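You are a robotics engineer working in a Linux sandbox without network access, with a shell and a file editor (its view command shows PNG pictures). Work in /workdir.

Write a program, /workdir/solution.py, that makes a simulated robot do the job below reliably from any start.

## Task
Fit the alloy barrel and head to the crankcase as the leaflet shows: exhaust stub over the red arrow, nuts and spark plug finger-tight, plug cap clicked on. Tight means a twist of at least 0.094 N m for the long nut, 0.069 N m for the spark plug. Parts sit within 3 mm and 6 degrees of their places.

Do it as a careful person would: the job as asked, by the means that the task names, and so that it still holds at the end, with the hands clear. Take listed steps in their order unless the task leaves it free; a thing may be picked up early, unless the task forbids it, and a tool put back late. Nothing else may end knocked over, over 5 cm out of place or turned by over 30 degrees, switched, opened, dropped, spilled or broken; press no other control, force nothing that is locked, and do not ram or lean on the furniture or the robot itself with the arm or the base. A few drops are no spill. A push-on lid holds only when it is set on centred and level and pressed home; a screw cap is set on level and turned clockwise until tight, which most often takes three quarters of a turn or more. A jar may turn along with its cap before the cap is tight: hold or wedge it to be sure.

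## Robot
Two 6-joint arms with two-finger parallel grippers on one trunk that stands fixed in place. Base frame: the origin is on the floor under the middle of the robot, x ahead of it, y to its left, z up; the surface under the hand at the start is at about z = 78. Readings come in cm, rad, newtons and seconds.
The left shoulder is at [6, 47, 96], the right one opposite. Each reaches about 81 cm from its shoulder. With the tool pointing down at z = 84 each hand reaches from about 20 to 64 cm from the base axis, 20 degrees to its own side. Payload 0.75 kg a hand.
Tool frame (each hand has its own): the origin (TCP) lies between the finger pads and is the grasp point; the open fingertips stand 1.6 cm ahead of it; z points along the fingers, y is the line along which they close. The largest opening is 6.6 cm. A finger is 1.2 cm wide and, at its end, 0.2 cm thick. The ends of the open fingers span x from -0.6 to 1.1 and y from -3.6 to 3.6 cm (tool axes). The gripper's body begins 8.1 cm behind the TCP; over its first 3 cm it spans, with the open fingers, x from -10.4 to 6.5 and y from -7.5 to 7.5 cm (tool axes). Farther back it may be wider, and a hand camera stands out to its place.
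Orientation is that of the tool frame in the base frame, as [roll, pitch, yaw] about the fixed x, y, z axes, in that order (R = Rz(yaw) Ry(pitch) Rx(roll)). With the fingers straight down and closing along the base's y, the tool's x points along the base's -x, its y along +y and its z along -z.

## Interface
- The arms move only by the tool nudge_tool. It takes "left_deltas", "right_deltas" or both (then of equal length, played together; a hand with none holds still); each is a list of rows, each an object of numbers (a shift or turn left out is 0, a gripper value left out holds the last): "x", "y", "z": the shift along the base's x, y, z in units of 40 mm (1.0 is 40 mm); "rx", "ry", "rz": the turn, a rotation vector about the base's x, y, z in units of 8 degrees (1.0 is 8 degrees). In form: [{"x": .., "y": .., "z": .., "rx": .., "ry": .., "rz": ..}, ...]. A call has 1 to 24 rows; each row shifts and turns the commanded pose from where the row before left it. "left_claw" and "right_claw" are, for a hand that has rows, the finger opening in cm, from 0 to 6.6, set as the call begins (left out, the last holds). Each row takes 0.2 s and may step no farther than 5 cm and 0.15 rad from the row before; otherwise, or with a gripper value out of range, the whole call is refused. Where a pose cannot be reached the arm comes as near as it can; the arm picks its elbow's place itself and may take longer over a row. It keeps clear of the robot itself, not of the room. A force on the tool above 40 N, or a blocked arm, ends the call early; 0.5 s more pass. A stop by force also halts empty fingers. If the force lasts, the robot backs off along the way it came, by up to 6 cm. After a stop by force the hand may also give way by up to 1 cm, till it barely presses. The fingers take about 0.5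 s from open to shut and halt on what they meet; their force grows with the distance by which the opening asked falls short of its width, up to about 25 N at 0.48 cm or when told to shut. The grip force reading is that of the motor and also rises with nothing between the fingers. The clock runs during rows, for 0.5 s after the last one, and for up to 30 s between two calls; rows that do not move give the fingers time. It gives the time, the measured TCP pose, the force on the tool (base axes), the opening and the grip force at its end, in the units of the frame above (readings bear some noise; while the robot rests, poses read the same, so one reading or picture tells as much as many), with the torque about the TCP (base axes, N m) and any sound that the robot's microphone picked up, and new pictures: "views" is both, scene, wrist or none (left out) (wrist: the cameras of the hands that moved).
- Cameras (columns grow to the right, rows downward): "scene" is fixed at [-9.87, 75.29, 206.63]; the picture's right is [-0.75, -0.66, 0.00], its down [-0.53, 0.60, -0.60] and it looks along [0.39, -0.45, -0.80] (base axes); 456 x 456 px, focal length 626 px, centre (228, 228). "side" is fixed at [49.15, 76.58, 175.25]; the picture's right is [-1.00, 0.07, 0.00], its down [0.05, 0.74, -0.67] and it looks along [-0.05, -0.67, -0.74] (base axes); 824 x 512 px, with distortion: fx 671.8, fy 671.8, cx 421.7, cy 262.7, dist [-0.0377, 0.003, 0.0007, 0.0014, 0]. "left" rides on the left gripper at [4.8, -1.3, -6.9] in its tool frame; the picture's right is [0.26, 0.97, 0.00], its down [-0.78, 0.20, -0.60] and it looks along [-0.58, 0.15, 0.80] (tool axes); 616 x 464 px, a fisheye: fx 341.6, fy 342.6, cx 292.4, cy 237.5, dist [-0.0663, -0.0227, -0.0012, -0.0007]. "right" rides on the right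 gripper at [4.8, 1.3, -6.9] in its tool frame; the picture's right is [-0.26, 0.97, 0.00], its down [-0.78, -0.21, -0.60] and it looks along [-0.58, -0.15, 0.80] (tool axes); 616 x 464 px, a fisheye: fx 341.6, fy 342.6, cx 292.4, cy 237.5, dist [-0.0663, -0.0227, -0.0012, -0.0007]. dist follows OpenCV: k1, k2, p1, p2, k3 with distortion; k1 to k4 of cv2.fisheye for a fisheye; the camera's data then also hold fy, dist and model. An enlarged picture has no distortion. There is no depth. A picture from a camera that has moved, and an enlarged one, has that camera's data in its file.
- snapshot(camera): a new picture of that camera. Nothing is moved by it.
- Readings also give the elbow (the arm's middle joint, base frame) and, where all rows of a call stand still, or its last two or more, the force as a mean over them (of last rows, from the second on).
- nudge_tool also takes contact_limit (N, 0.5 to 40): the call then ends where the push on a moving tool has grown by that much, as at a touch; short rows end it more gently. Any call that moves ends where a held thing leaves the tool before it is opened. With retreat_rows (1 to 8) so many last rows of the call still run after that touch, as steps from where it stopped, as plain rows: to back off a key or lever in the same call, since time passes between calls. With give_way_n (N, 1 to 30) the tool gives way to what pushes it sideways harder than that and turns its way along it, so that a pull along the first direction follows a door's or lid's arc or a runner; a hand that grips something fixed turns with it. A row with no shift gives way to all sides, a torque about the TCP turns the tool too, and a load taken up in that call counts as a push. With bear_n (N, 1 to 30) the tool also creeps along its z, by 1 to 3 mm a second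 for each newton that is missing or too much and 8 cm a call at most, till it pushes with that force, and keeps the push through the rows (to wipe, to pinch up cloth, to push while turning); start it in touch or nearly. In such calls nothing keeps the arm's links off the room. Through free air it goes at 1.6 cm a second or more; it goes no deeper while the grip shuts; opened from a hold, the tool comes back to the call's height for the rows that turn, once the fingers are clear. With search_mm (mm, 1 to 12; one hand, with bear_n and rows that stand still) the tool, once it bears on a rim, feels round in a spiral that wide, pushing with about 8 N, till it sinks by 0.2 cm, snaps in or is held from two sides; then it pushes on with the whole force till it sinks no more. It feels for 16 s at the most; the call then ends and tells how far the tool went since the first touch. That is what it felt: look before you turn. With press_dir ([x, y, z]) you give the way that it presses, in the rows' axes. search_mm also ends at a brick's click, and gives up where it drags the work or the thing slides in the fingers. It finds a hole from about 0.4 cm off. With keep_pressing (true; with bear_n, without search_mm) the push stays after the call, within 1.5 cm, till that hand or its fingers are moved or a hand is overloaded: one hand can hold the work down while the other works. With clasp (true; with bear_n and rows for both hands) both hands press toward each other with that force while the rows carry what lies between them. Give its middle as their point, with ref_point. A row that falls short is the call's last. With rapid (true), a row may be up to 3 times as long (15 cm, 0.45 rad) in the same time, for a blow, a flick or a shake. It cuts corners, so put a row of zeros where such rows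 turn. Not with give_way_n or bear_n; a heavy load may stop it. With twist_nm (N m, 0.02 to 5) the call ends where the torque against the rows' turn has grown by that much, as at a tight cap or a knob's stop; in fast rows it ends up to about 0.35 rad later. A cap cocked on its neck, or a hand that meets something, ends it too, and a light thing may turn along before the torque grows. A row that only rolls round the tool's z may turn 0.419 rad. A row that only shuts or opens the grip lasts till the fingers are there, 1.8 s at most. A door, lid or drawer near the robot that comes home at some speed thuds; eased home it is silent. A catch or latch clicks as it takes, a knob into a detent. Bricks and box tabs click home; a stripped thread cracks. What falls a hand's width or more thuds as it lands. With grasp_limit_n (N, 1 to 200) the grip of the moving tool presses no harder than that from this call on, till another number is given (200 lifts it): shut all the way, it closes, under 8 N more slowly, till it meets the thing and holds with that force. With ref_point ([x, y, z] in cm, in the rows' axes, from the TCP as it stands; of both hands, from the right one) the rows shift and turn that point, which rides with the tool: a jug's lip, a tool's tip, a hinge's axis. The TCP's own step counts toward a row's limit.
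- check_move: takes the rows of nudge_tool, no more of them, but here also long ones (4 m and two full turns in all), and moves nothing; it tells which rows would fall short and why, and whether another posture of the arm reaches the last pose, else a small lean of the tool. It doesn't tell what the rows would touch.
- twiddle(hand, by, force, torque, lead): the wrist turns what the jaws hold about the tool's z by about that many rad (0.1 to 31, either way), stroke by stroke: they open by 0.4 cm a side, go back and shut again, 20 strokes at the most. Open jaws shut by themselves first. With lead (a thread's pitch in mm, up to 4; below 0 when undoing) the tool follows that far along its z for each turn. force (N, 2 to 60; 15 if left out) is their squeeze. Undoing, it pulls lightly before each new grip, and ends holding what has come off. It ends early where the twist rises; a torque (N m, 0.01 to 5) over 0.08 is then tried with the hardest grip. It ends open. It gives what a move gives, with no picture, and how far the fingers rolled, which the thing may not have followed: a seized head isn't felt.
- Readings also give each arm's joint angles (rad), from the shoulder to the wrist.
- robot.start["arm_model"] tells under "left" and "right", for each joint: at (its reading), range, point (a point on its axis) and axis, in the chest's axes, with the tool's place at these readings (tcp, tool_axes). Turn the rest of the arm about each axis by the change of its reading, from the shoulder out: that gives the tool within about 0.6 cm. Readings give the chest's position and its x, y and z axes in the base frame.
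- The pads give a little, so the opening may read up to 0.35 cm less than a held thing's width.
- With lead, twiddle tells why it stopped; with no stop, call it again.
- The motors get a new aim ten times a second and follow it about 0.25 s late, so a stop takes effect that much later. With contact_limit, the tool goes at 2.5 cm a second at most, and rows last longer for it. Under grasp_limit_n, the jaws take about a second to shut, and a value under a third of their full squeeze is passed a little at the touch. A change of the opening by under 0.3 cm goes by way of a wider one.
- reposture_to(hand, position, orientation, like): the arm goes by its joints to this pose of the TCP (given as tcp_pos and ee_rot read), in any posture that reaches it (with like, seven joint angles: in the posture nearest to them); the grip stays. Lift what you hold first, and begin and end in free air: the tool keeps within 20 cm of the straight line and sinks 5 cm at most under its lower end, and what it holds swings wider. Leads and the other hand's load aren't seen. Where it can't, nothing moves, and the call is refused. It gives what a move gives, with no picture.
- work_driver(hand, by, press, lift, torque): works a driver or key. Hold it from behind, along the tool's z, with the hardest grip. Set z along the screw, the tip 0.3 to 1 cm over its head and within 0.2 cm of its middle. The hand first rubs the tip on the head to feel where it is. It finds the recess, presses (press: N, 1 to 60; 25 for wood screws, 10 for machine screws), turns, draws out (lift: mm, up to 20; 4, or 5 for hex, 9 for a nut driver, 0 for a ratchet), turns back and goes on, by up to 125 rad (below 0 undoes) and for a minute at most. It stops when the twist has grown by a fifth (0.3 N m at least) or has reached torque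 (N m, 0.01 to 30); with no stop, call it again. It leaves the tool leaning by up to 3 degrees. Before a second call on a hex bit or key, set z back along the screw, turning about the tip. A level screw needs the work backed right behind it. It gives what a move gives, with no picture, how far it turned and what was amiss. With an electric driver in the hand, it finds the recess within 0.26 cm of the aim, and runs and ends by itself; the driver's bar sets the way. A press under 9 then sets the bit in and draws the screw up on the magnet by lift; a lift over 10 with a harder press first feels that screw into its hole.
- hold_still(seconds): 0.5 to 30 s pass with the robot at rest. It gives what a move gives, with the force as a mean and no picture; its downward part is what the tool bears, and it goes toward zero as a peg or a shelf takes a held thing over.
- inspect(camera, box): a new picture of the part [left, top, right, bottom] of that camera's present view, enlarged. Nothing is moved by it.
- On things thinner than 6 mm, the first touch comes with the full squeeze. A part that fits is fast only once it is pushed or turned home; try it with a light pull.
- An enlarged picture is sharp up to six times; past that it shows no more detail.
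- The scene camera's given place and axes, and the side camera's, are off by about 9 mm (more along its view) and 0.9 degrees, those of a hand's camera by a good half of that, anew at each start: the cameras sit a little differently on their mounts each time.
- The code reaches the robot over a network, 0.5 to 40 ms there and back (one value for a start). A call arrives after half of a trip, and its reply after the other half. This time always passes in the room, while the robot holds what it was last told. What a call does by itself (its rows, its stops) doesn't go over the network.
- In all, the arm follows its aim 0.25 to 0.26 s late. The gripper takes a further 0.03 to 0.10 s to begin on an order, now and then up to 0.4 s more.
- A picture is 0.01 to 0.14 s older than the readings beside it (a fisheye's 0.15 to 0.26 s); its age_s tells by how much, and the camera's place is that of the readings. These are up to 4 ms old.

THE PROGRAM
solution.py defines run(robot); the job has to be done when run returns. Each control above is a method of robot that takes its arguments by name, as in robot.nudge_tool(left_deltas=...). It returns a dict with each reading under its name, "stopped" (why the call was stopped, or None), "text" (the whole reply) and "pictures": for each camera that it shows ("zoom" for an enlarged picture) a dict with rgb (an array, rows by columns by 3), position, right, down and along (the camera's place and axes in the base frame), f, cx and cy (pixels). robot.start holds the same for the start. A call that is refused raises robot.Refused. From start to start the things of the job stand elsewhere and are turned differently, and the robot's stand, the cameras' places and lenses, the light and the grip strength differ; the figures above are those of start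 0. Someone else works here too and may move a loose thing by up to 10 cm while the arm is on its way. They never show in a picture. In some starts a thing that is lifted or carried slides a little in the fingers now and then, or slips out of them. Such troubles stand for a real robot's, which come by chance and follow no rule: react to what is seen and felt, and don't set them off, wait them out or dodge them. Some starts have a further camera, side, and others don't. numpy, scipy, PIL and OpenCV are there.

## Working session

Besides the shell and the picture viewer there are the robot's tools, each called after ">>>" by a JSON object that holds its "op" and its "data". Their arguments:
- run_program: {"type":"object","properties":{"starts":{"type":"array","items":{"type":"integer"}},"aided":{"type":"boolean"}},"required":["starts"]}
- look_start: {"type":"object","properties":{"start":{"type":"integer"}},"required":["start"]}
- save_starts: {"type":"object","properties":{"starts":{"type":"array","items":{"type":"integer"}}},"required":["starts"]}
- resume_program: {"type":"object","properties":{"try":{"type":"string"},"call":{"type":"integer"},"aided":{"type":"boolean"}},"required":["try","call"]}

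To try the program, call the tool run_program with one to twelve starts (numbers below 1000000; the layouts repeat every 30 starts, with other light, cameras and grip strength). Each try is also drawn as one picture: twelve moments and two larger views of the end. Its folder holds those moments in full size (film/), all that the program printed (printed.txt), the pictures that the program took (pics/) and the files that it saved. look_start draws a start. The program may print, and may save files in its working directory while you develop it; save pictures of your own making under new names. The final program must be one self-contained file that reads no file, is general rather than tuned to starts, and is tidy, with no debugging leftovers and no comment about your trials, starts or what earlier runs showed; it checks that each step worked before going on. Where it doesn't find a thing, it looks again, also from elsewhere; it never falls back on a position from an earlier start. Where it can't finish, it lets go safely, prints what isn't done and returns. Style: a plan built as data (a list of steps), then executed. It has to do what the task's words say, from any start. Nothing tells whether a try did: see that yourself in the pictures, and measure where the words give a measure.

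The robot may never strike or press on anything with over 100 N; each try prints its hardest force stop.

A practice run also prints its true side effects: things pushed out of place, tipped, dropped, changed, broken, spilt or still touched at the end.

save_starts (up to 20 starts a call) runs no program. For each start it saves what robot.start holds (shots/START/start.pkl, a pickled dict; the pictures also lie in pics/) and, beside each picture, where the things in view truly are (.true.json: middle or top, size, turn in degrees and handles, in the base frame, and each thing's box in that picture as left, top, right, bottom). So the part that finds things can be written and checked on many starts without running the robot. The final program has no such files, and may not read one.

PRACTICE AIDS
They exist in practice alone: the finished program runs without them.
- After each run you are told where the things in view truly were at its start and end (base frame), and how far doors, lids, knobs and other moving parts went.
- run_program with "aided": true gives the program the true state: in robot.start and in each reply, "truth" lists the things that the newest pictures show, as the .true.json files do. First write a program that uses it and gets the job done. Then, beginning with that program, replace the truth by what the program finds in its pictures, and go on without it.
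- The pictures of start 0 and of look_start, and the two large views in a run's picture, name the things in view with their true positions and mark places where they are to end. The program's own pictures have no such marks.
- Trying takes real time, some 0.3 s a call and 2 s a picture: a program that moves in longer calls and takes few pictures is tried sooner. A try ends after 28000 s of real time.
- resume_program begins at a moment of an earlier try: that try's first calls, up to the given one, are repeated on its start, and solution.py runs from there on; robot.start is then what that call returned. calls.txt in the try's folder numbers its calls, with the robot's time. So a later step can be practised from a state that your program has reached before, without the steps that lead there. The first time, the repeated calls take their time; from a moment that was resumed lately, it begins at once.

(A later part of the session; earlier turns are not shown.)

```bash
cd /workdir && cat src/c_fit.py src/d_shapes.py src/e_kinds.py src/f_calibrate.py
```

```text
# ---------------------------------------------------------------- fitting shapes to pictures

class View:
    """An undistorted picture, its camera's pose, and the things that may hide others in it."""

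    def __init__(self, picture, pose, screens=()):
        self.rgb = picture["rgb"]
        self.f = picture["f"]
        self.centre = np.array([picture["cx"], picture["cy"]]) - 0.5
        self.size = np.array(self.rgb.shape[1::-1])
        self.pose = pose
        self.screens = list(screens)
        self.tones = cv2.GaussianBlur(100 * np.log(self.rgb.astype(np.float32) + 40), (0, 0), 0.9)
        self._slopes = {}

    def project(self, points):
        local = apply(inv(self.pose), points)
        return local[..., :2] / np.maximum(local[..., 2:], 0.1) * self.f + self.centre

    def rays(self, pixels):
        return unit(at_height((np.atleast_2d(pixels) - self.centre) / self.f, 1)) @ self.pose[:3, :3].T

    def on_level(self, pixels, z):
        """Where the rays through these pixels meet the level z."""
        rays, eye = self.rays(pixels), self.pose[:3, 3]
        return eye + rays * (z - eye[2]) / np.minimum(rays[:, 2:], -0.02)

    def shows(self, points, screens=()):
        pixels = self.project(points)
        shown = ((pixels > 3) & (pixels < self.size - 4)).all(axis=1)
        for shape, pose in self.screens + list(screens):
            if shown.any():
                back = inv(pose)
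                shown[shown] = ~shape.hides(apply(back, points[shown]),
                                            apply(back, self.pose[:3, 3]), grow=0.06)
        return shown

    def outline(self, shape, pose, screens=()):
        """The shape's visible edge points (own frame), their pixels and the edges' normals."""
        points, tangents = shape.outline(apply(inv(pose), self.pose[:3, 3]))
        shown = self.shows(apply(pose, points), screens)
        points, tangents = points[shown], tangents[shown]
        pixels = self.project(apply(pose, points))
        along = unit(self.project(apply(pose, points + 0.01 * tangents)) - pixels)
        return points, pixels, along[:, ::-1] * [-1, 1]

    def sample(self, image, pixels):
        return cv2.remap(image, pixels.astype(np.float32), None, cv2.INTER_LINEAR,
                         borderMode=cv2.BORDER_REPLICATE)

    def edges_near(self, pixels, normals, reach):
        """Offsets along the normals, and strengths (0 to 1), of the picture's edges nearby."""
        steps = np.arange(-reach - 2, reach + 3)
        comb = pixels[:, None] + steps[:, None] * normals[:, None]
        side = normals[:, None, ::-1] * [-1.5, 1.5]
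        tones = sum(self.sample(self.tones, comb + k * side) for k in (-1, 0, 1)) / 3
        slope = norm(tones[:, 2:] - tones[:, :-2], axis=2) / 2
        before, here, after = slope[:, :-2], slope[:, 1:-1], slope[:, 2:]
        peak = (here > before) & (here >= after) & (here > 1.2)
        offsets = steps[2:-2] + 0.5 * (after - before) / np.maximum(2 * here - before - after, 1e-6)
        return np.where(peak, offsets, 0), peak * here ** 2 / (here ** 2 + 25)

    def slopes(self, scale):
        """For eight directions, how clear an edge across that direction each pixel shows."""
        if scale not in self._slopes:
            small = cv2.resize(self.tones, None, fx=1 / scale, fy=1 / scale,
                               interpolation=cv2.INTER_AREA)
            gx, gy = (cv2.Sobel(small, -1, *d) / 8 for d in ((1, 0), (0, 1)))
            xx, xy, yy = (gx * gx).sum(axis=2), (gx * gy).sum(axis=2), (gy * gy).sum(axis=2)
            power = xx + yy + 1e-6
            angles = np.arange(8, dtype=np.float32)[:, None, None] * np.float32(np.pi / 4)
            agree = (np.cos(angles) * (xx - yy) + np.sin(angles) * 2 * xy) / power
            self._slopes[scale] = (np.maximum(agree, 0) ** 2 - 0.2) * power / (power + 20) / 0.8
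        return self._slopes[scale]

    def best_shift(self, pixels, normals, reach, scale):
        """The shift, within reach pixels, that lays an outline best on edges, and its score."""
        slopes, r = self.slopes(scale), int(np.ceil(reach / scale))
        slopes = np.pad(slopes, ((0, 0), (r, r + 1), (r, r + 1)))
        cells = np.round((pixels + 0.5) / scale - 0.5).astype(int)
        bins = np.round(np.arctan2(normals[:, 1], normals[:, 0]) * 8 / np.pi).astype(int) % 8
        total = np.zeros((2 * r + 1, 2 * r + 1), np.float32)
        for (x, y), k in zip(cells, bins):
            total += slopes[k, y:y + 2 * r + 1, x:x + 2 * r + 1]
        _, score, _, where = cv2.minMaxLoc(total)
        return (np.array(where) - r) * scale, score / max(len(cells), 1)


class Fit:
    """A fitted pose, its information matrix (own frame), and how many edge points agree."""

    def __init__(self, pose, information=None, share=0.0, count=0):
        self.pose, self.information, self.share, self.count = pose, information, share, count


def doubt(pose, place, tilt, yaw=None, height=None, about=(0, 0, 0)):
    """Information matrix (own frame) of a pose known this well (cm, degrees) at one of its points."""
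    spread = np.r_[place, place, place if height is None else height,
                   np.array([tilt, tilt, tilt if yaw is None else yaw]) * DEG]
    to_base = np.kron(np.eye(2), pose[:3, :3])
    to_base[:3, 3:] = pose[:3, :3] @ np.cross(np.eye(3), about).T
    return to_base.T @ np.diag(spread ** -2.0) @ to_base


def slide_onto(view, shape, pose, reach, grain=0.15, level=False, screens=()):
    """Moves a pose across the view, by up to reach cm, to where its outline meets most edges."""
    points, pixels, normals = view.outline(shape, pose, screens)
    if len(points) < 12:
        return pose, 0.0
    middle = apply(pose, points.mean(axis=0))
    per_cm = view.f / max(apply(inv(view.pose), middle)[2], 1)
    step, score = view.best_shift(pixels, normals, min(reach * per_cm, 300),
                                  int(np.clip(round(grain * per_cm), 1, 12)))
    if level:
        moved = view.on_level(view.project(middle) + step, middle[2])[0] - middle
    else:
        moved = view.pose[:3, :2] @ step / per_cm
    return shift(moved) @ pose, score


def edge_rates(view, pose, points, normals):
    """How far (pixels) each edge point moves along its normal with each of the pose's freedoms."""
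    relative = inv(view.pose) @ pose
    local = apply(relative, points)
    depth = local[:, 2:]
    rate = np.c_[normals, -(normals * local[:, :2] / depth).sum(axis=1)] * view.f / depth
    rate = rate @ relative[:3, :3]
    return np.c_[rate, np.cross(points, rate)]


def fit_shape(views, shape, pose, prior, reach=0.3, screens=(), mean=None):
    """Refines a pose, at most reach cm off, till the shape's outline lies on the pictures' edges."""
    mean = pose if mean is None else mean
    fit = Fit(pose)
    for width in (reach, reach / 2, reach / 4, reach / 8, 0):
        rates, offsets, strengths, sigmas = [], [], [], []
        for view in views:
            points, pixels, normals = view.outline(shape, pose, screens)
            if len(points) < 8:
                continue
            rate = edge_rates(view, pose, points, normals)
            sigma = np.clip(max(width / 2, 0.015) * np.median(norm(rate[:, :3], axis=1)), 0.8, 20)
            offset, strength = view.edges_near(pixels, normals, int(2.5 * sigma + 2))
            best = np.argsort(-strength, axis=1)[:, :5]
            rates.append(rate)
            offsets.append(np.take_along_axis(offset, best, axis=1))
            strengths.append(np.take_along_axis(strength, best, axis=1))
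            sigmas.append(np.full((len(points), 1), sigma))
        if not rates:
            return Fit(pose)
        rate, offset, strength, sigma = map(np.concatenate, (rates, offsets, strengths, sigmas))
        step, drift = np.zeros(6), six_of(inv(mean) @ pose)
        for _ in range(6):
            near = np.exp(-0.5 * ((offset - (rate @ step)[:, None]) / sigma) ** 2)
            match = strength * near
            match /= match.sum(axis=1, keepdims=True) + 0.1
            information = rate.T @ (rate * match.sum(axis=1, keepdims=True) / sigma ** 2)
            pull = rate.T @ (match * offset / sigma ** 2).sum(axis=1)
            step = np.linalg.solve(information + prior, pull - prior @ drift)
        pose = pose @ pose_of(step)
        agree = ((near > 0.3) & (strength > 0.12)).any(axis=1)
        fit = Fit(pose, information, agree.mean(), agree.sum())
    return fit
# ---------------------------------------------------------------- shapes of the hand and the parts

TABLE, BOARD_TOP = 78.0, 79.2
BOARD_HALF = np.array([13.5, 31.5])
PEGS = [(-9, y, 0.3, 0.9) for y in (-7.5, -2.5, 2.5, 7.5)] + [(-5, 27.5, 0.6, 1.2), (4.5, 27.5, 1.35, 1.4)]
RISERS = [(-7.8, 14.5), (-7.8, 20.5), (6, 14.2), (6, 19.8)]
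RISER_HEIGHT = 0.8
LEAFLET = np.array([[x, y, z] for x, z in ((14.6, -1.2), (24.4, 25.5), (35, -1.2)) for y in (0, 48)])
FOOT_HALF = np.array([7.46, 6.77])
STUDS = rectangle(2.8, 2.8)
DECK, STUD_TOP, PISTON_TOP = 10.5, 19.85, 14.7
TIP = 1.6               # the fingertips, ahead of the tool's origin


def finger_corners(opening, depth):
    """The four corners of one finger's cross-section, this far behind its tip."""
    inner, outer = 0.106 * depth, min(0.165 + 0.458 * depth, 2.1 + 0.106 * depth)
    back, front = max(-0.15 - 0.369 * depth, -2.8), 0.856 + 0.192 * depth + 0.5 * (depth > 5.5)
    return np.array([[x, opening / 2 + y, TIP - depth] for x in (back, front) for y in (inner, outer)])


def fingers(opening):
    shape = Shape(0.12)
    for mirror in ([1, 1, 1], [1, -1, 1]):
        tip, middle, knee, root = (finger_corners(opening, d) * mirror for d in (0, 4, 5, 7.5))
        shape.solid(np.r_[tip, knee]).solid(np.r_[knee, root])
        shape.line(tip[0], tip[2]).line(tip[1], tip[3]).line(tip[2], tip[3])
        for k in (0, 3):
            shape.line(tip[k], middle[k])
    return shape


@functools.lru_cache(64)
def hand_balls(opening, outward):
    """Balls (middle, radius) that cover the hand, its body with some room to spare."""
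    balls = [[x, y, -10, 2.5] for x in (-1.6, 1.6) for y in np.linspace(-6, 6, 7)]
    balls += [[5.4, -1.4 * outward, -7.8, 2.2], [-8.2, 0, -13, 4.1], [-4.5, 0, -13, 2.6]]
    balls += [[0, 0, z, 4.0] for z in (-13.5, -17, -20)]
    for depth in (0, 0.5, 1, 1.6, 2.3, 3.1, 4, 5, 6, 7, 8.3):
        a, b, c, d = finger_corners(opening, depth)
        count = int(norm(a - c) / 0.9) + 2
        for x, y, z in np.r_[np.linspace(a, c, count), np.linspace(b, d, count)]:
            balls += [[x, y, z, 0.04 * depth], [x, -y, z, 0.04 * depth]]
    return np.array(balls)


def plate(half, corner, z0, z1, bore=None):
    """A square plate with round corners and a hole for each stud."""
    shape = Shape(0.3).loop(rectangle(half, half, corner), z1)
    for stud in STUDS:
        shape.circle(0.39, z1, stud)
    if bore:
        shape.circle(bore, z1)
    return shape.prism(rectangle(half, half, corner, steps=3), z0, z1)


def gasket_shape(half, corner, bore):
    shape, rim, hole = Shape(0.3), rectangle(half, half, corner, steps=3), ring(bore, 16, start=np.pi / 16)
    shape.edges = plate(half, corner, 0, 0.1, bore).edges
    for k in range(16):
        shape.prism(np.r_[rim[[k - 1, k]], hole[[k - 1, k]]], 0, 0.1)
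    return shape


def hexagon(across, z0, z1):
    """A hexagon with two flats facing along y."""
    corners = ring(across / 3 ** 0.5, 6)
    shape = Shape(0.12).loop(corners, z0).loop(corners, z1).prism(corners, z0, z1)
    for corner in corners:
        shape.line([*corner, z0], [*corner, z1])
    return shape


def fixtures_shape():
    """What stands on and round the parts board, from the middle of the board's top."""
    shape = Shape(1.0)
    for x, y, radius, height in PEGS:
        shape.prism(ring(radius, 6, (x, y)), 0, height)
    for centre in RISERS:
        shape.prism(rectangle(1.9, 0.65, centre=centre), 0, RISER_HEIGHT)
    for xs, ys, top in [((-28, -3), (-73, -53), 13),      # vice
                        ((11, 32), (-65, -42), -0.6),     # rag
                        ((24, 60), (-73, 0), 22)]:        # tins and bottles
        shape.prism(np.array(list(itertools.product(xs, ys))), -2, top)
    return shape.solid(LEAFLET)


def workplace_shape():
    board, table = rectangle(*BOARD_HALF), rectangle(39, 82, centre=(21, 9))
    return fixtures_shape().loop(board, 0).prism(board, -2, 0).prism(table, -8, TABLE - BOARD_TOP)


def crankcase_shape():
    foot, deck = rectangle(*FOOT_HALF), rectangle(3.9, 3.9, 1.0)
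    shape = Shape(0.35).loop(foot, 0.87).loop(foot, 0).prism(foot, 0, 0.87)
    shape.loop(np.array([[1.655, -4.74], [-1.655, -4.74], [0, -6.58]]), 0.87)
    for bolt in rectangle(6.4, 5.7):
        shape.circle(0.39, 1.15, bolt)
    shape.prism(rectangle(3.5, 4.2), 0.87, 6.57).prism(rectangle(3.9, 3.9, 1.0, steps=3), 6.57, DECK)
    shape.loop(deck, DECK).loop(deck, 6.57).circle(2.52, DECK)
    shape.cone(1.99, DECK, 1.99, 14.0).prism(ring(1.6, 10), 14.0, PISTON_TOP)
    for stud in STUDS:
        shape.cone(0.258, DECK, 0.258, STUD_TOP - 0.15, stud).circle(0.19, STUD_TOP - 0.05, stud)
    for side in (1, -1):
        shaft = Shape(0.2).cone(0.75, 4.8, 0.59, 6.19).circle(0.59, 6.19).prism(ring(1.6, 8), 3, 4.8)
        shape.add(shaft, frame([0, 0, 4.83], side * EX, EZ))
    return shape


def barrel_shape():
    shape = plate(4.67, 1.55, 7.67, 8.0, bore=2.06)
    for z in 2.87 + 0.718 * np.arange(7):
        shape.add(Shape(0.6).loop(rectangle(4.68, 4.68, 1.55), z + 0.08), np.eye(4))
        shape.prism(rectangle(4.68, 4.68, 1.55, steps=3), z - 0.08, z + 0.08)
    flange = rectangle(3.95, 3.95, 1.1, steps=3)
    shape.loop(flange, 1.38).prism(flange, 1.38, 2.02).prism(ring(3.3, 8), 2, 7.7)
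    stub = Shape(0.15).cone(1.34, 5.0, 1.34, 6.89).circle(1.34, 6.89).prism(ring(1.34, 10), 3, 5)
    return shape.prism(ring(2.4, 12), 0, 1.4).add(stub, frame([0, 0, 4.14], -EY, EX))


def head_shape():
    shape = plate(4.695, 1.6, 0, 1.147).loop(rectangle(4.695, 4.695, 1.6), 0)
    shape.cone(1.066, 1.147, 1.066, 1.784).circle(1.066, 1.784).circle(0.53, 1.784)
    fins = [(x, side * 3.145, 1.425) for x in (-1.295, 0, 1.295) for side in (1, -1)]
    fins += [(side * x, 0, half) for x, half in ((2.8, 1.49), (4.347, 3.285)) for side in (1, -1)]
    for x, y, half in fins:
        outline = rectangle(0.116, half, centre=(x, y))
        shape.loop(outline, 2.94).prism(outline, 1.147, 2.94)
    return shape


def nut_shape():
    return hexagon(1.3, 0, 3.0).circle(0.34, 0).circle(0.34, 3.0)


def plug_shape():
    shape = hexagon(1.6, 2.0, 2.9).cone(0.5, 0, 0.5, 1.2).cone(0.8, 1.2, 0.8, 2.0).circle(0.8, 1.2)
    shape.cone(0.57, 2.9, 0.57, 5.3).circle(0.57, 2.9).cone(0.57, 5.3, 0.44, 5.6).circle(0.44, 5.6)
    return shape.cone(0.29, 5.6, 0.29, 6.3).circle(0.25, 6.35)


def cap_shape():
    shape = Shape(0.12).cone(1.0, 0, 1.0, 0.8).circle(1.0, 0).circle(1.0, 0.8)
    return shape.cone(0.86, 0.8, 0.86, 3.7).cone(0.86, 3.7, 0.45, 4.7).circle(0.45, 4.7)
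# ---------------------------------------------------------------- kinds of things, and how to hold them

Pinch = collections.namedtuple("Pinch", "pose width opening cost final")
LYING = turn(EX * np.pi / 2)


def pinches(point, yaws, width, spare, pitches, final=None, cost=0.0, pad=(0.35, 0.15)):
    """Tool poses in a thing's frame. The fingers close along y on a point and pitch about that line,
    and the whole is turned by each yaw (degrees). pad is where on the fingers, sideways and from
    their tips, the point comes to lie. With a pitch up to final the thing can be mounted."""
    return [Pinch(turn(EZ * yaw * DEG) @ shift(point) @ turn(EZ * flip) @ turn(EY * (np.pi + pitch * DEG))
                  @ shift(-pad[0], 0, pad[1] - TIP), width, min(width + 2 * spare, FULL_OPENING),
                  cost + abs(pitch) / 150, final is not None and abs(pitch) <= final)
            for yaw in yaws for flip in (0, np.pi) for pitch in pitches]


def rod_pinches(width, height, middle, end):
    """Ways to hold a small upright part: along its axis with the fingertips at a height, or anyhow."""
    flats, between, pitches = (0, 60, 120), (20, 40, 80, 100, 140, 160), range(-105, 106, 15)
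    return (pinches([0, 0, height], flats, width, 0.8, [0], final=0, pad=(0, 0))
            + pinches([0, 0, middle], flats, width, 0.8, pitches)
            + pinches([0, 0, middle], between + (90,), width, 0.8, pitches, cost=0.3)
            + pinches([0, 0, middle], flats + (90,), width, 0.4, pitches, cost=1.0)
            + [p._replace(pose=shift(0, 0, end / 2) @ inv(LYING) @ p.pose)
               for p in pinches([0, 0, 0], [0], end, 0.6, range(-45, 46, 15), cost=2.5) if end < 5])


def gasket_pinches(half, bore):
    """By one web, with a finger in the bore; the fingertips reach below it where there is room."""
    return [pinch for below, cost in ((0.4, 0.0), (-0.02, 1.0))
            for pinch in pinches([0, (half + bore) / 2, -below], range(0, 360, 90), half - bore, 0.55,
                                 range(-40, 41, 10), final=20, cost=cost, pad=(0.35, 0))]


class Kind:
    """A sort of thing: its shape, the turn after which it looks alike, and how it is held and rests."""

    def __init__(self, name, shape, period=360, colour=None, holds=(), foot=0.0, lying=None):
        self.name, self.shape, self.period, self.colour = name, shape, period * DEG, colour
        self.holds, self.foot = holds, foot
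        corners = np.concatenate(shape.solids)
        self.height = corners[:, 2].max()
        self.radius = norm(corners[:, :2], axis=1).max()
        self.middle = EZ * self.height / 2
        self.size = norm(corners - self.middle, axis=1).max()
        self.rests = [np.eye(4)] + ([] if lying is None else [shift(0, 0, lying) @ LYING @ shift(-self.middle)])
        points = np.r_[corners, shape.edges[:, :3]]
        self.skin = points[np.unique(points // 0.8, axis=0, return_index=True)[1]]


FIXTURES = fixtures_shape()
WORKPLACE = Kind("board", workplace_shape())
CRANKCASE = Kind("crankcase", crankcase_shape(), 360, "blue",
                 pinches([5.55, 0, 4.83], (0, 180), 1.3, 0.7, range(-60, 61, 10), pad=(0.35, 0.3)))
BASE_GASKET = Kind("base gasket", gasket_shape(3.891, 0.99, 2.551), 90, "green",
                   gasket_pinches(3.891, 2.551), foot=4.5)
HEAD_GASKET = Kind("copper head gasket", gasket_shape(3.585, 0.8, 2.096), 90, "copper",
                   gasket_pinches(3.585, 2.096), foot=4.5)
BARREL = Kind("alloy barrel", barrel_shape(), 360, "metal", foot=3.2,
              holds=pinches([0, 3.37, 6.3], range(0, 360, 90), 2.62, 0.6, range(-40, 41, 10), final=20))
HEAD = Kind("cylinder head", head_shape(), 180, "metal", foot=5.5,
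            holds=pinches([0, 0, 2.05], [0], 5.83, 0.5, range(-40, 41, 10), final=20))
NUT = Kind("long nut", nut_shape(), 60, "brass", rod_pinches(1.3, 1.5, 1.6, 3.0), foot=1.5, lying=0.65)
PLUG = Kind("spark plug", plug_shape(), 60, "metal", rod_pinches(1.12, 3.3, 3.6, 6.3), foot=1.5, lying=0.8)
CAP = Kind("plug cap", cap_shape(), 0, "red", rod_pinches(1.8, 2.4, 2.2, 4.8), foot=1.8, lying=0.96)
PARTS = [BASE_GASKET, HEAD_GASKET, BARREL, HEAD, NUT, NUT, NUT, NUT, PLUG, CAP]
# ---------------------------------------------------------------- the errors of the arms' readings

def spread_of(fit):
    """The information of a fit, cut down to what pictures and readings are good for."""
    spread = 9 * np.linalg.inv(fit.information + np.eye(6)) + np.diag([0.03] * 3 + [0.002] * 3) ** 2
    return np.linalg.inv(spread)


def carried_by(pose):
    """How a pose changes, in its own frame, when the frame that it is given in shifts and turns."""
    rates = np.kron(np.eye(2), pose[:3, :3].T)
    rates[:3, 3:] = pose[:3, :3].T @ np.cross(np.eye(3), pose[:3, 3]).T
    return rates


class Calibration:
    """Finds the arms' errors from how their cameras see the fingers and things that stand still."""

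    def __init__(self, arms):
        self.arms = arms
        self.places = []        # the poses of the things sighted
        self.marks = {}         # thing -> the number of its place, as long as it stays there
        self.levels = {}        # number of a place -> the height at which it probably lies level
        self.sightings = []

    def has_seen(self, arm, thing):
        return any(seer is arm and mark == self.marks.get(thing, -1) for seer, _, mark, *_ in self.sightings)

    def note(self, arm, view, fit, thing=None):
        """Notes a sighting of a thing or, without one, of the arm's own fingers."""
        if thing is not None and thing not in self.marks:
            self.marks[thing] = len(self.places)
            self.levels[len(self.places)] = BOARD_TOP + RISER_HEIGHT * (thing.kind.height < 1)
            self.places.append(fit.pose)
        self.sightings.append((arm, arm.q, self.marks.get(thing), inv(view.pose) @ fit.pose, spread_of(fit)))

    def terms(self, size):
        """For each thing known: how it changes with the unknowns, how far off it is, its weight."""
        columns = 15 * len(self.arms) + 6 * np.arange(len(self.places))
        for arm, q, mark, seen, weight in self.sightings:
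            rates, first, pose = np.zeros((6, size)), 15 * self.arms.index(arm), arm.eye() @ seen
            rates[:, first + 9:first + 15] = carried_by(pose)
            if mark is not None:
                place = arm.tool(q) @ pose
                rates[:, first:first + 9] = (np.kron(np.eye(2), place[:3, :3].T)
                                             @ np.c_[arm.rates(pose[:3, 3], q), np.eye(6, 3)])
                rates[:, columns[mark]:columns[mark] + 6] = -np.eye(6)
                pose = inv(self.places[mark]) @ place
            yield rates, six_of(pose), weight
        for mark, level in self.levels.items():
            rates, pose = np.zeros((3, size)), self.places[mark]
            rates[:, columns[mark] + 2:columns[mark] + 5] = np.eye(3)
            yield (rates, np.array([pose[2, 3] - level, pose[2, 1], -pose[2, 0]]),
                   np.diag([0.03 ** -2, 0.002 ** -2, 0.002 ** -2]))

    def solve(self):
        known = 15 * len(self.arms)
        size = known + 6 * len(self.places)
        usual = np.r_[np.array([1, 1, 1, 3, 3, 3]) * DEG, [0.6] * 6, [0.6 * DEG] * 3]
        stiffness = np.r_[np.tile(usual ** -2, len(self.arms)), np.full(size - known, 1e-4)]
        for tolerance in (1e5, 1e4, 1e3, 200, 50, 20, 20, 20):
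            information = np.diag(stiffness)
            pull = stiffness * np.concatenate([arm.errors for arm in self.arms] + [np.zeros(size - known)])
            for rates, miss, weight in self.terms(size):
                weighted = rates.T @ weight / (1 + miss @ weight @ miss / tolerance)
                information += weighted @ rates
                pull += weighted @ miss
            step = -np.linalg.solve(information, pull)
            for arm, change in zip(self.arms, step[:known].reshape(-1, 15)):
                arm.errors = arm.errors + change
            self.places = [pose @ pose_of(change)
                           for pose, change in zip(self.places, step[known:].reshape(-1, 6))]
        for thing, mark in self.marks.items():
            thing.pose = self.places[mark]
```

```bash
cd /workdir && cat src/g_scene.py src/h_recognise.py
```

```text
# ---------------------------------------------------------------- the scene, and ways through it

TRANSIT = 2.0           # room kept on the way from one place to another
SAFE_HEIGHT = 102.0     # what the hand keeps above while the scene is unknown


class Thing:
    def __init__(self, kind, pose=None):
        self.kind = kind
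        self.pose = pose        # None while it is not known
        self.last = None        # where it was before it went missing
        self.seat = None        # the seat that it is meant for

    def middle(self):
        return apply(self.pose, self.kind.middle)

    def lose(self):
        if self.pose is not None:
            self.last, self.pose = self.middle(), None


class Scene:
    """Where things are, and how an arm gets about between them."""

    def __init__(self, arms):
        self.arms = arms
        self.board, self.engine = Thing(WORKPLACE), Thing(CRANKCASE)
        self.parts = [Thing(kind) for kind in PARTS]
        self.surveyed = False
        self.chance = np.random.default_rng(0)

    def standing(self, *but):
        """The known things that are in no hand, but for these."""
        skip = list(but) + [arm.held for arm in self.arms]
        return [thing for thing in [self.board, self.engine] + self.parts
                if thing.pose is not None and thing not in skip]

    def on_board(self, points):
        """Points in the board's frame."""
        return apply(inv(self.board.pose), points)

    def inside_board(self, point):
        """How far a point lies inside the board's rim; negative beside it."""
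        return (BOARD_HALF - np.abs(self.on_board(point)[:2])).min()

    def level_at(self, point):
        return BOARD_TOP if self.inside_board(point) > 0 else TABLE

    def at_rest(self, kind, pose):
        """The exact pose of a thing that rests flat at about this pose; None if it leans."""
        middle, up = apply(pose, kind.middle), pose[:3, 2]
        for rest, level in itertools.product(kind.rests, (TABLE, BOARD_TOP, BOARD_TOP + RISER_HEIGHT)):
            height = level + apply(rest, kind.middle)[2]
            if abs(middle[2] - height) < 0.3 and abs(tilt_of(pose) - tilt_of(rest)) * kind.radius < 0.15:
                yaw = math.atan2(up[0], -up[1]) if tilt_of(rest) > 1 else yaw_of(pose)
                return flat(*middle[:2], level, yaw) @ rest
        return None

    def clearance(self, arm, q, opening=None, load=None, things=None):
        """The least gap between the things and an arm with its load (points in the tool's frame)."""
        links = [arm.stand() @ pose for pose in link_poses(q + arm.errors[:6])]
        balls = hand_balls(round(arm.opening if opening is None else opening, 1), arm.outward)
        if load is not None:
            balls = np.r_[balls, at_height(load, 0)]
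        forearm = np.linspace(links[2][:3, 3], links[3][:3, 3], 10)
        points = np.r_[apply(links[-1], balls[:, :3]), forearm]
        radii = np.r_[balls[:, 3], np.full(len(forearm), 4.0)]
        least = 2 * TRANSIT if self.surveyed else (points[:, 2] - radii).min() - SAFE_HEIGHT
        for thing in self.standing() if things is None else things:
            local = apply(inv(thing.pose), points)
            near = norm(local - thing.kind.middle, axis=1) - radii < thing.kind.size + least
            if near.any():
                least = min(least, (thing.kind.shape.gap(local[near]) - radii[near]).min())
        return least

    def reach(self, arm, pose, rise, opening, things, load=None):
        """The joint angles for a pose that the tool can come straight down to from rise higher."""
        q, above = arm.solve(pose), arm.solve(shift(0, 0, rise) @ pose)
        if q is None or above is None or np.abs(q - above).max() > 1:
            return None
        if self.clearance(arm, q, opening, None, things) < 0.0:
            return None
        path = arm.line(pose, shift(0, 0, rise) @ pose)
        free = path and all(self.clearance(arm, step, opening, load, things) > 0.15 for step in path)
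        return q if free else None

    def home(self, arm):
        return arm.solve(arm.leaning([30, 34 * arm.outward, 113], 5 * DEG))

    def waypoints(self, arm, goal):
        """Postures by way of which an arm might get to a goal: raised, drawn in, and at random."""
        nodes = [arm.q, goal]
        for q in np.linspace(arm.q, goal, 4):
            nodes += [q + [0, -up, 0, 0, up, 0] for up in (0.07, 0.15, 0.27, 0.42, 0.6)]
            nodes += [q + [0, -up - 0.2, 0.35, 0, up - 0.15, 0] for up in (0.0, 0.2)]
            nodes.append(np.r_[q[0], self.home(arm)[1:5], q[5]])
            nodes += list(q + self.chance.normal([0, -0.25, 0, 0, 0.1, 0], 0.2, (4, 6)))
        return np.r_[nodes[:2], np.clip(nodes[2:], LOWEST, HIGHEST)]

    def route(self, arm, goal):
        """A short way to a posture that keeps clear of everything, and a load over the table."""
        load = apply(arm.grip, arm.held.kind.skin) if arm.held else None
        nodes = self.waypoints(arm, goal)
        places = np.array([arm.tool(q)[:3, 3] for q in nodes])
        levers = np.array([50, 50, 40, 20, 20, 10])
        ends = [(q, self.clearance(arm, q, load=load) - 0.15) for q in nodes[:2]]

        @functools.lru_cache(None)
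        def free(i, j):
            steps = np.linspace(nodes[i], nodes[j], int(norm((nodes[i] - nodes[j]) * levers) / 1.5) + 2)
            return all(self.clearance(arm, q, load=load)
                       >= min([TRANSIT] + [room + 0.1 * norm((q - end) * levers) for end, room in ends])
                       for q in self.chance.permutation(steps))

        costs = norm(places - places[:, None], axis=2) + 4 * norm(nodes - nodes[:, None], axis=2) + 2
        if arm.held:
            costs[:, self.on_board(places)[:, 0] < -BOARD_HALF[0]] += 100
        while True:
            lengths, before = dijkstra(costs, indices=0, return_predecessors=True)
            if not np.isfinite(lengths[1]):
                raise Setback(f"the {arm.side} arm finds no free way")
            way = [1]
            while way[0] != 0:
                way.insert(0, before[way[0]])
            blocked = next((edge for edge in zip(way, way[1:]) if not free(*edge)), None)
            if blocked is None:
                return nodes[way[1:]]
            costs[blocked] = costs[blocked[::-1]] = np.inf

    def park(self, arm):
        if np.abs(arm.q - self.home(arm)).max() > 0.2:
            arm.follow(self.route(arm, self.home(arm)))

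    def go(self, arm, goal):
        """Takes an arm to a posture, once the other one is out of the way."""
        if goal is None:
            raise Setback(f"the {arm.side} arm cannot reach far enough")
        for other in self.arms:
            if other is not arm:
                self.park(other)
        arm.follow(self.route(arm, goal), 12.0 if arm.held else 16.0)
# ---------------------------------------------------------------- recognising things in a picture

GOOD_FIT = 0.75         # the share of a shape's edges that a picture has to bear out
PLAIN_WOOD = np.array([0.1, 0.22, 4.9])
COLOURS = {             # ranges of red over green, green over blue and brightness, against the wood's
    "wood": ((-0.06, 0.06), (-0.09, 0.09), (-0.7, 0.5)),
    "brass": ((-0.08, 0.16), (0.12, 1.2), (-1.3, 1)),
    "copper": ((0.1, 0.45), (-0.04, 0.35), (-1, 1)),
    "red": ((0.42, 2), (-0.4, 0.1), (-2.5, 1)),
    "green": ((-1, -0.3), (-0.1, 0.25), (-1, 1)),
    "blue": ((-0.8, -0.25), (-0.75, -0.36), (-1.5, 1)),
    "metal": ((-0.24, -0.06), (-0.38, -0.13), (-1.2, 1)),
}


def tints(view):
    """For each pixel, the logarithms of red over green, green over blue, and green."""
    red, green, blue = np.log(cv2.GaussianBlur(view.rgb.astype(np.float32), (0, 0), 1.2) + 8).T
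    return np.array([red - green, green - blue, green]).T


def wood_tint(view):
    """The tint that a camera gives to the board."""
    seen, tint = tints(view)[::3, ::3].reshape(-1, 3), PLAIN_WOOD
    for width in (0.11, 0.08, 0.05):
        near = (norm((seen - tint) * [1, 1, 0.12], axis=1) < width) & (seen[:, :2].sum(axis=1) > 0.14)
        if near.sum() > 300:
            tint = np.median(seen[near], axis=0)
    return tint


def coloured(view, wood, colour):
    low, high = np.transpose(COLOURS[colour]) + wood
    return cv2.inRange(tints(view), low, high) > 0


def covered(view, solids):
    """The pixels on which these convex solids (lists of corners) lie."""
    mask, back = np.zeros(view.rgb.shape[:2], np.uint8), inv(view.pose)
    for corners in solids:
        pairs = (corners[:, None] + corners).reshape(-1, 3) / 2
        ahead = pairs[apply(back, pairs)[:, 2] > 1]
        if len(ahead) > 2:
            cv2.fillConvexPoly(mask, cv2.convexHull(view.project(ahead).astype(np.int32)), 1)
    return mask > 0


def level_grid(low, high, step, z):
    x, y = np.meshgrid(np.arange(low[0], high[0], step), np.arange(low[1], high[1], step), indexing="ij")
    return np.dstack([x, y, np.full_like(x, z)])


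def from_above(view, mask, grid):
    """A mask of the picture, laid on a level grid of points."""
    return cv2.remap(mask.astype(np.float32), view.project(grid).astype(np.float32), None, cv2.INTER_LINEAR)


def find_board(views, woods):
    """The board's pose: the rectangle of its size that holds most wood, then fitted by its edges."""
    grid = level_grid((10, -80), (90, 80), 0.5, BOARD_TOP)
    wood = np.max([from_above(view, coloured(view, tint, "wood"), grid)
                   for view, tint in zip(views, woods)], axis=0)
    fits = []
    for yaw in np.arange(-8, 9, 2) * DEG:
        corners = apply(flat(40, 75, 0, yaw), at_height(rectangle(*2 * BOARD_HALF), 0))
        stencil = cv2.fillConvexPoly(np.zeros((81, 151), np.float32), corners[:, 1::-1].round().astype(int), 1)
        filled = cv2.filter2D(wood, -1, stencil / stencil.sum(), borderType=cv2.BORDER_CONSTANT)
        best = grid[filled > filled.max() - 0.003].mean(axis=0)
        fits.append((filled.max(), flat(*best, yaw)))
    filled, pose = max(fits, key=lambda fit: fit[0])
    for reach in (1.6, 0.5):
        pose = fit_shape(views, WORKPLACE.shape, pose, doubt(pose, 1, 0.01, 2, 0.005), reach).pose
    return pose if filled > 0.4 else None


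def blobs(view, mask, kind):
    """Points, at about a resting thing's height, where a mask has a patch as large as that thing."""
    step, width = (0.2, 0.5) if kind.radius < 2 else (0.5, 0.45 * kind.radius)
    height = BOARD_TOP + (1.0 if kind is CRANKCASE else 0.6 * kind.height)
    middle = view.on_level(view.size / 2, height)[0]
    grid = level_grid(middle - 36, middle + 36, step, height)
    share = cv2.GaussianBlur(from_above(view, mask, grid), (0, 0), width / step)
    span = int(1.5 * min(kind.size, 6) / step) | 1
    peaks = (share > 0.2) & (share == cv2.dilate(share, np.ones((span, span))))
    points = []
    for point in grid[peaks][np.argsort(-share[peaks])]:
        if all(norm(point - other) > 0.8 * kind.size for other in points):
            points.append(point)
    return points


def resting_doubt(kind, pose, slop, settled=True):
    """How well a pose is known when a thing lies flat, or may lean on something."""
    return doubt(pose, 0.5 + slop, (0.5 if settled else 8) + 1.2 * slop, 15 if kind.period or tilt_of(pose) > 0.3 else 0.1,
                 (0.08 if settled else 0.6) + 0.5 * slop, kind.middle)


def merit(fit):
    return fit.share - 3 / (fit.count + 10)


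def guesses(kind, leaning):
    """Poses, about its foot point, in which a thing might rest flat or lean on something."""
    small = kind.radius < 2
    rests = kind.rests
    if leaning and small:
        rests = [shift(0, 0, kind.middle[2] * abs(math.cos(tilt)) + 0.6 * math.sin(tilt)) @ turn(EX * tilt)
                 @ shift(-kind.middle) for tilt in np.array([25, 50, 72, 108]) * DEG]
    elif leaning:
        rests = [turn([*axis, 0]) for tilt in (7, 20) for axis in ring(tilt * DEG, 8 if tilt > 10 else 4)]
    for rest in rests:
        period = kind.period if tilt_of(rest) < 0.01 or not small else 2 * np.pi
        for yaw in np.arange(0, period or 0.1, (15 if small or leaning else 10) * DEG):
            yield turn(EZ * yaw) @ rest


def recognise(view, kind, point, levels, slop, screens, leaning=False):
    """The best fit of a kind of thing near the line of sight to a point; slop (cm) is how far off
    the camera's pose may put it."""
    pixel, tried = view.project(point), []
    for level, guess in itertools.product(levels, guesses(kind, leaning)):
        anchor = apply(guess, EZ * 0.87 if kind is CRANKCASE else kind.middle)
        pose = shift(view.on_level(pixel, level + anchor[2])[0] - anchor) @ guess
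        tried.append(slide_onto(view, kind.shape, pose, 0.6 * kind.size, 0.05 + 0.035 * kind.size,
                                True, screens))
    fits = []
    for pose, _ in sorted(tried, key=lambda entry: -entry[1])[:6]:
        prior, fit = resting_doubt(kind, pose, slop, not leaning), Fit(pose)
        for reach in (0.2 + 0.06 * kind.size, 0.1 + 0.02 * kind.size):
            fit = fit_shape([view], kind.shape, fit.pose, prior, reach, screens, pose)
        fits.append(fit)
    return max(fits, key=merit)


def refit(view, kind, poses, prior, reach, screens, level=True):
    """The best fit from some likely poses, each as it is and slid by up to reach cm onto edges."""
    fits = []
    for pose in poses:
        slid, _ = slide_onto(view, kind.shape, pose, reach, 0.04 + 0.01 * kind.size + 0.03 * reach, level, screens)
        for start in [slid] + [pose] * int(apart(pose, slid)[0] > 0.1):
            fit = Fit(start)
            for width in (0.15 + 0.015 * kind.size * min(reach, 2), 0.1):
                fit = fit_shape([view], kind.shape, fit.pose, prior, width, screens, start)
            fits.append(fit)
        if max(map(merit, fits)) > 0.85:
            break
    return max(fits, key=merit)
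```

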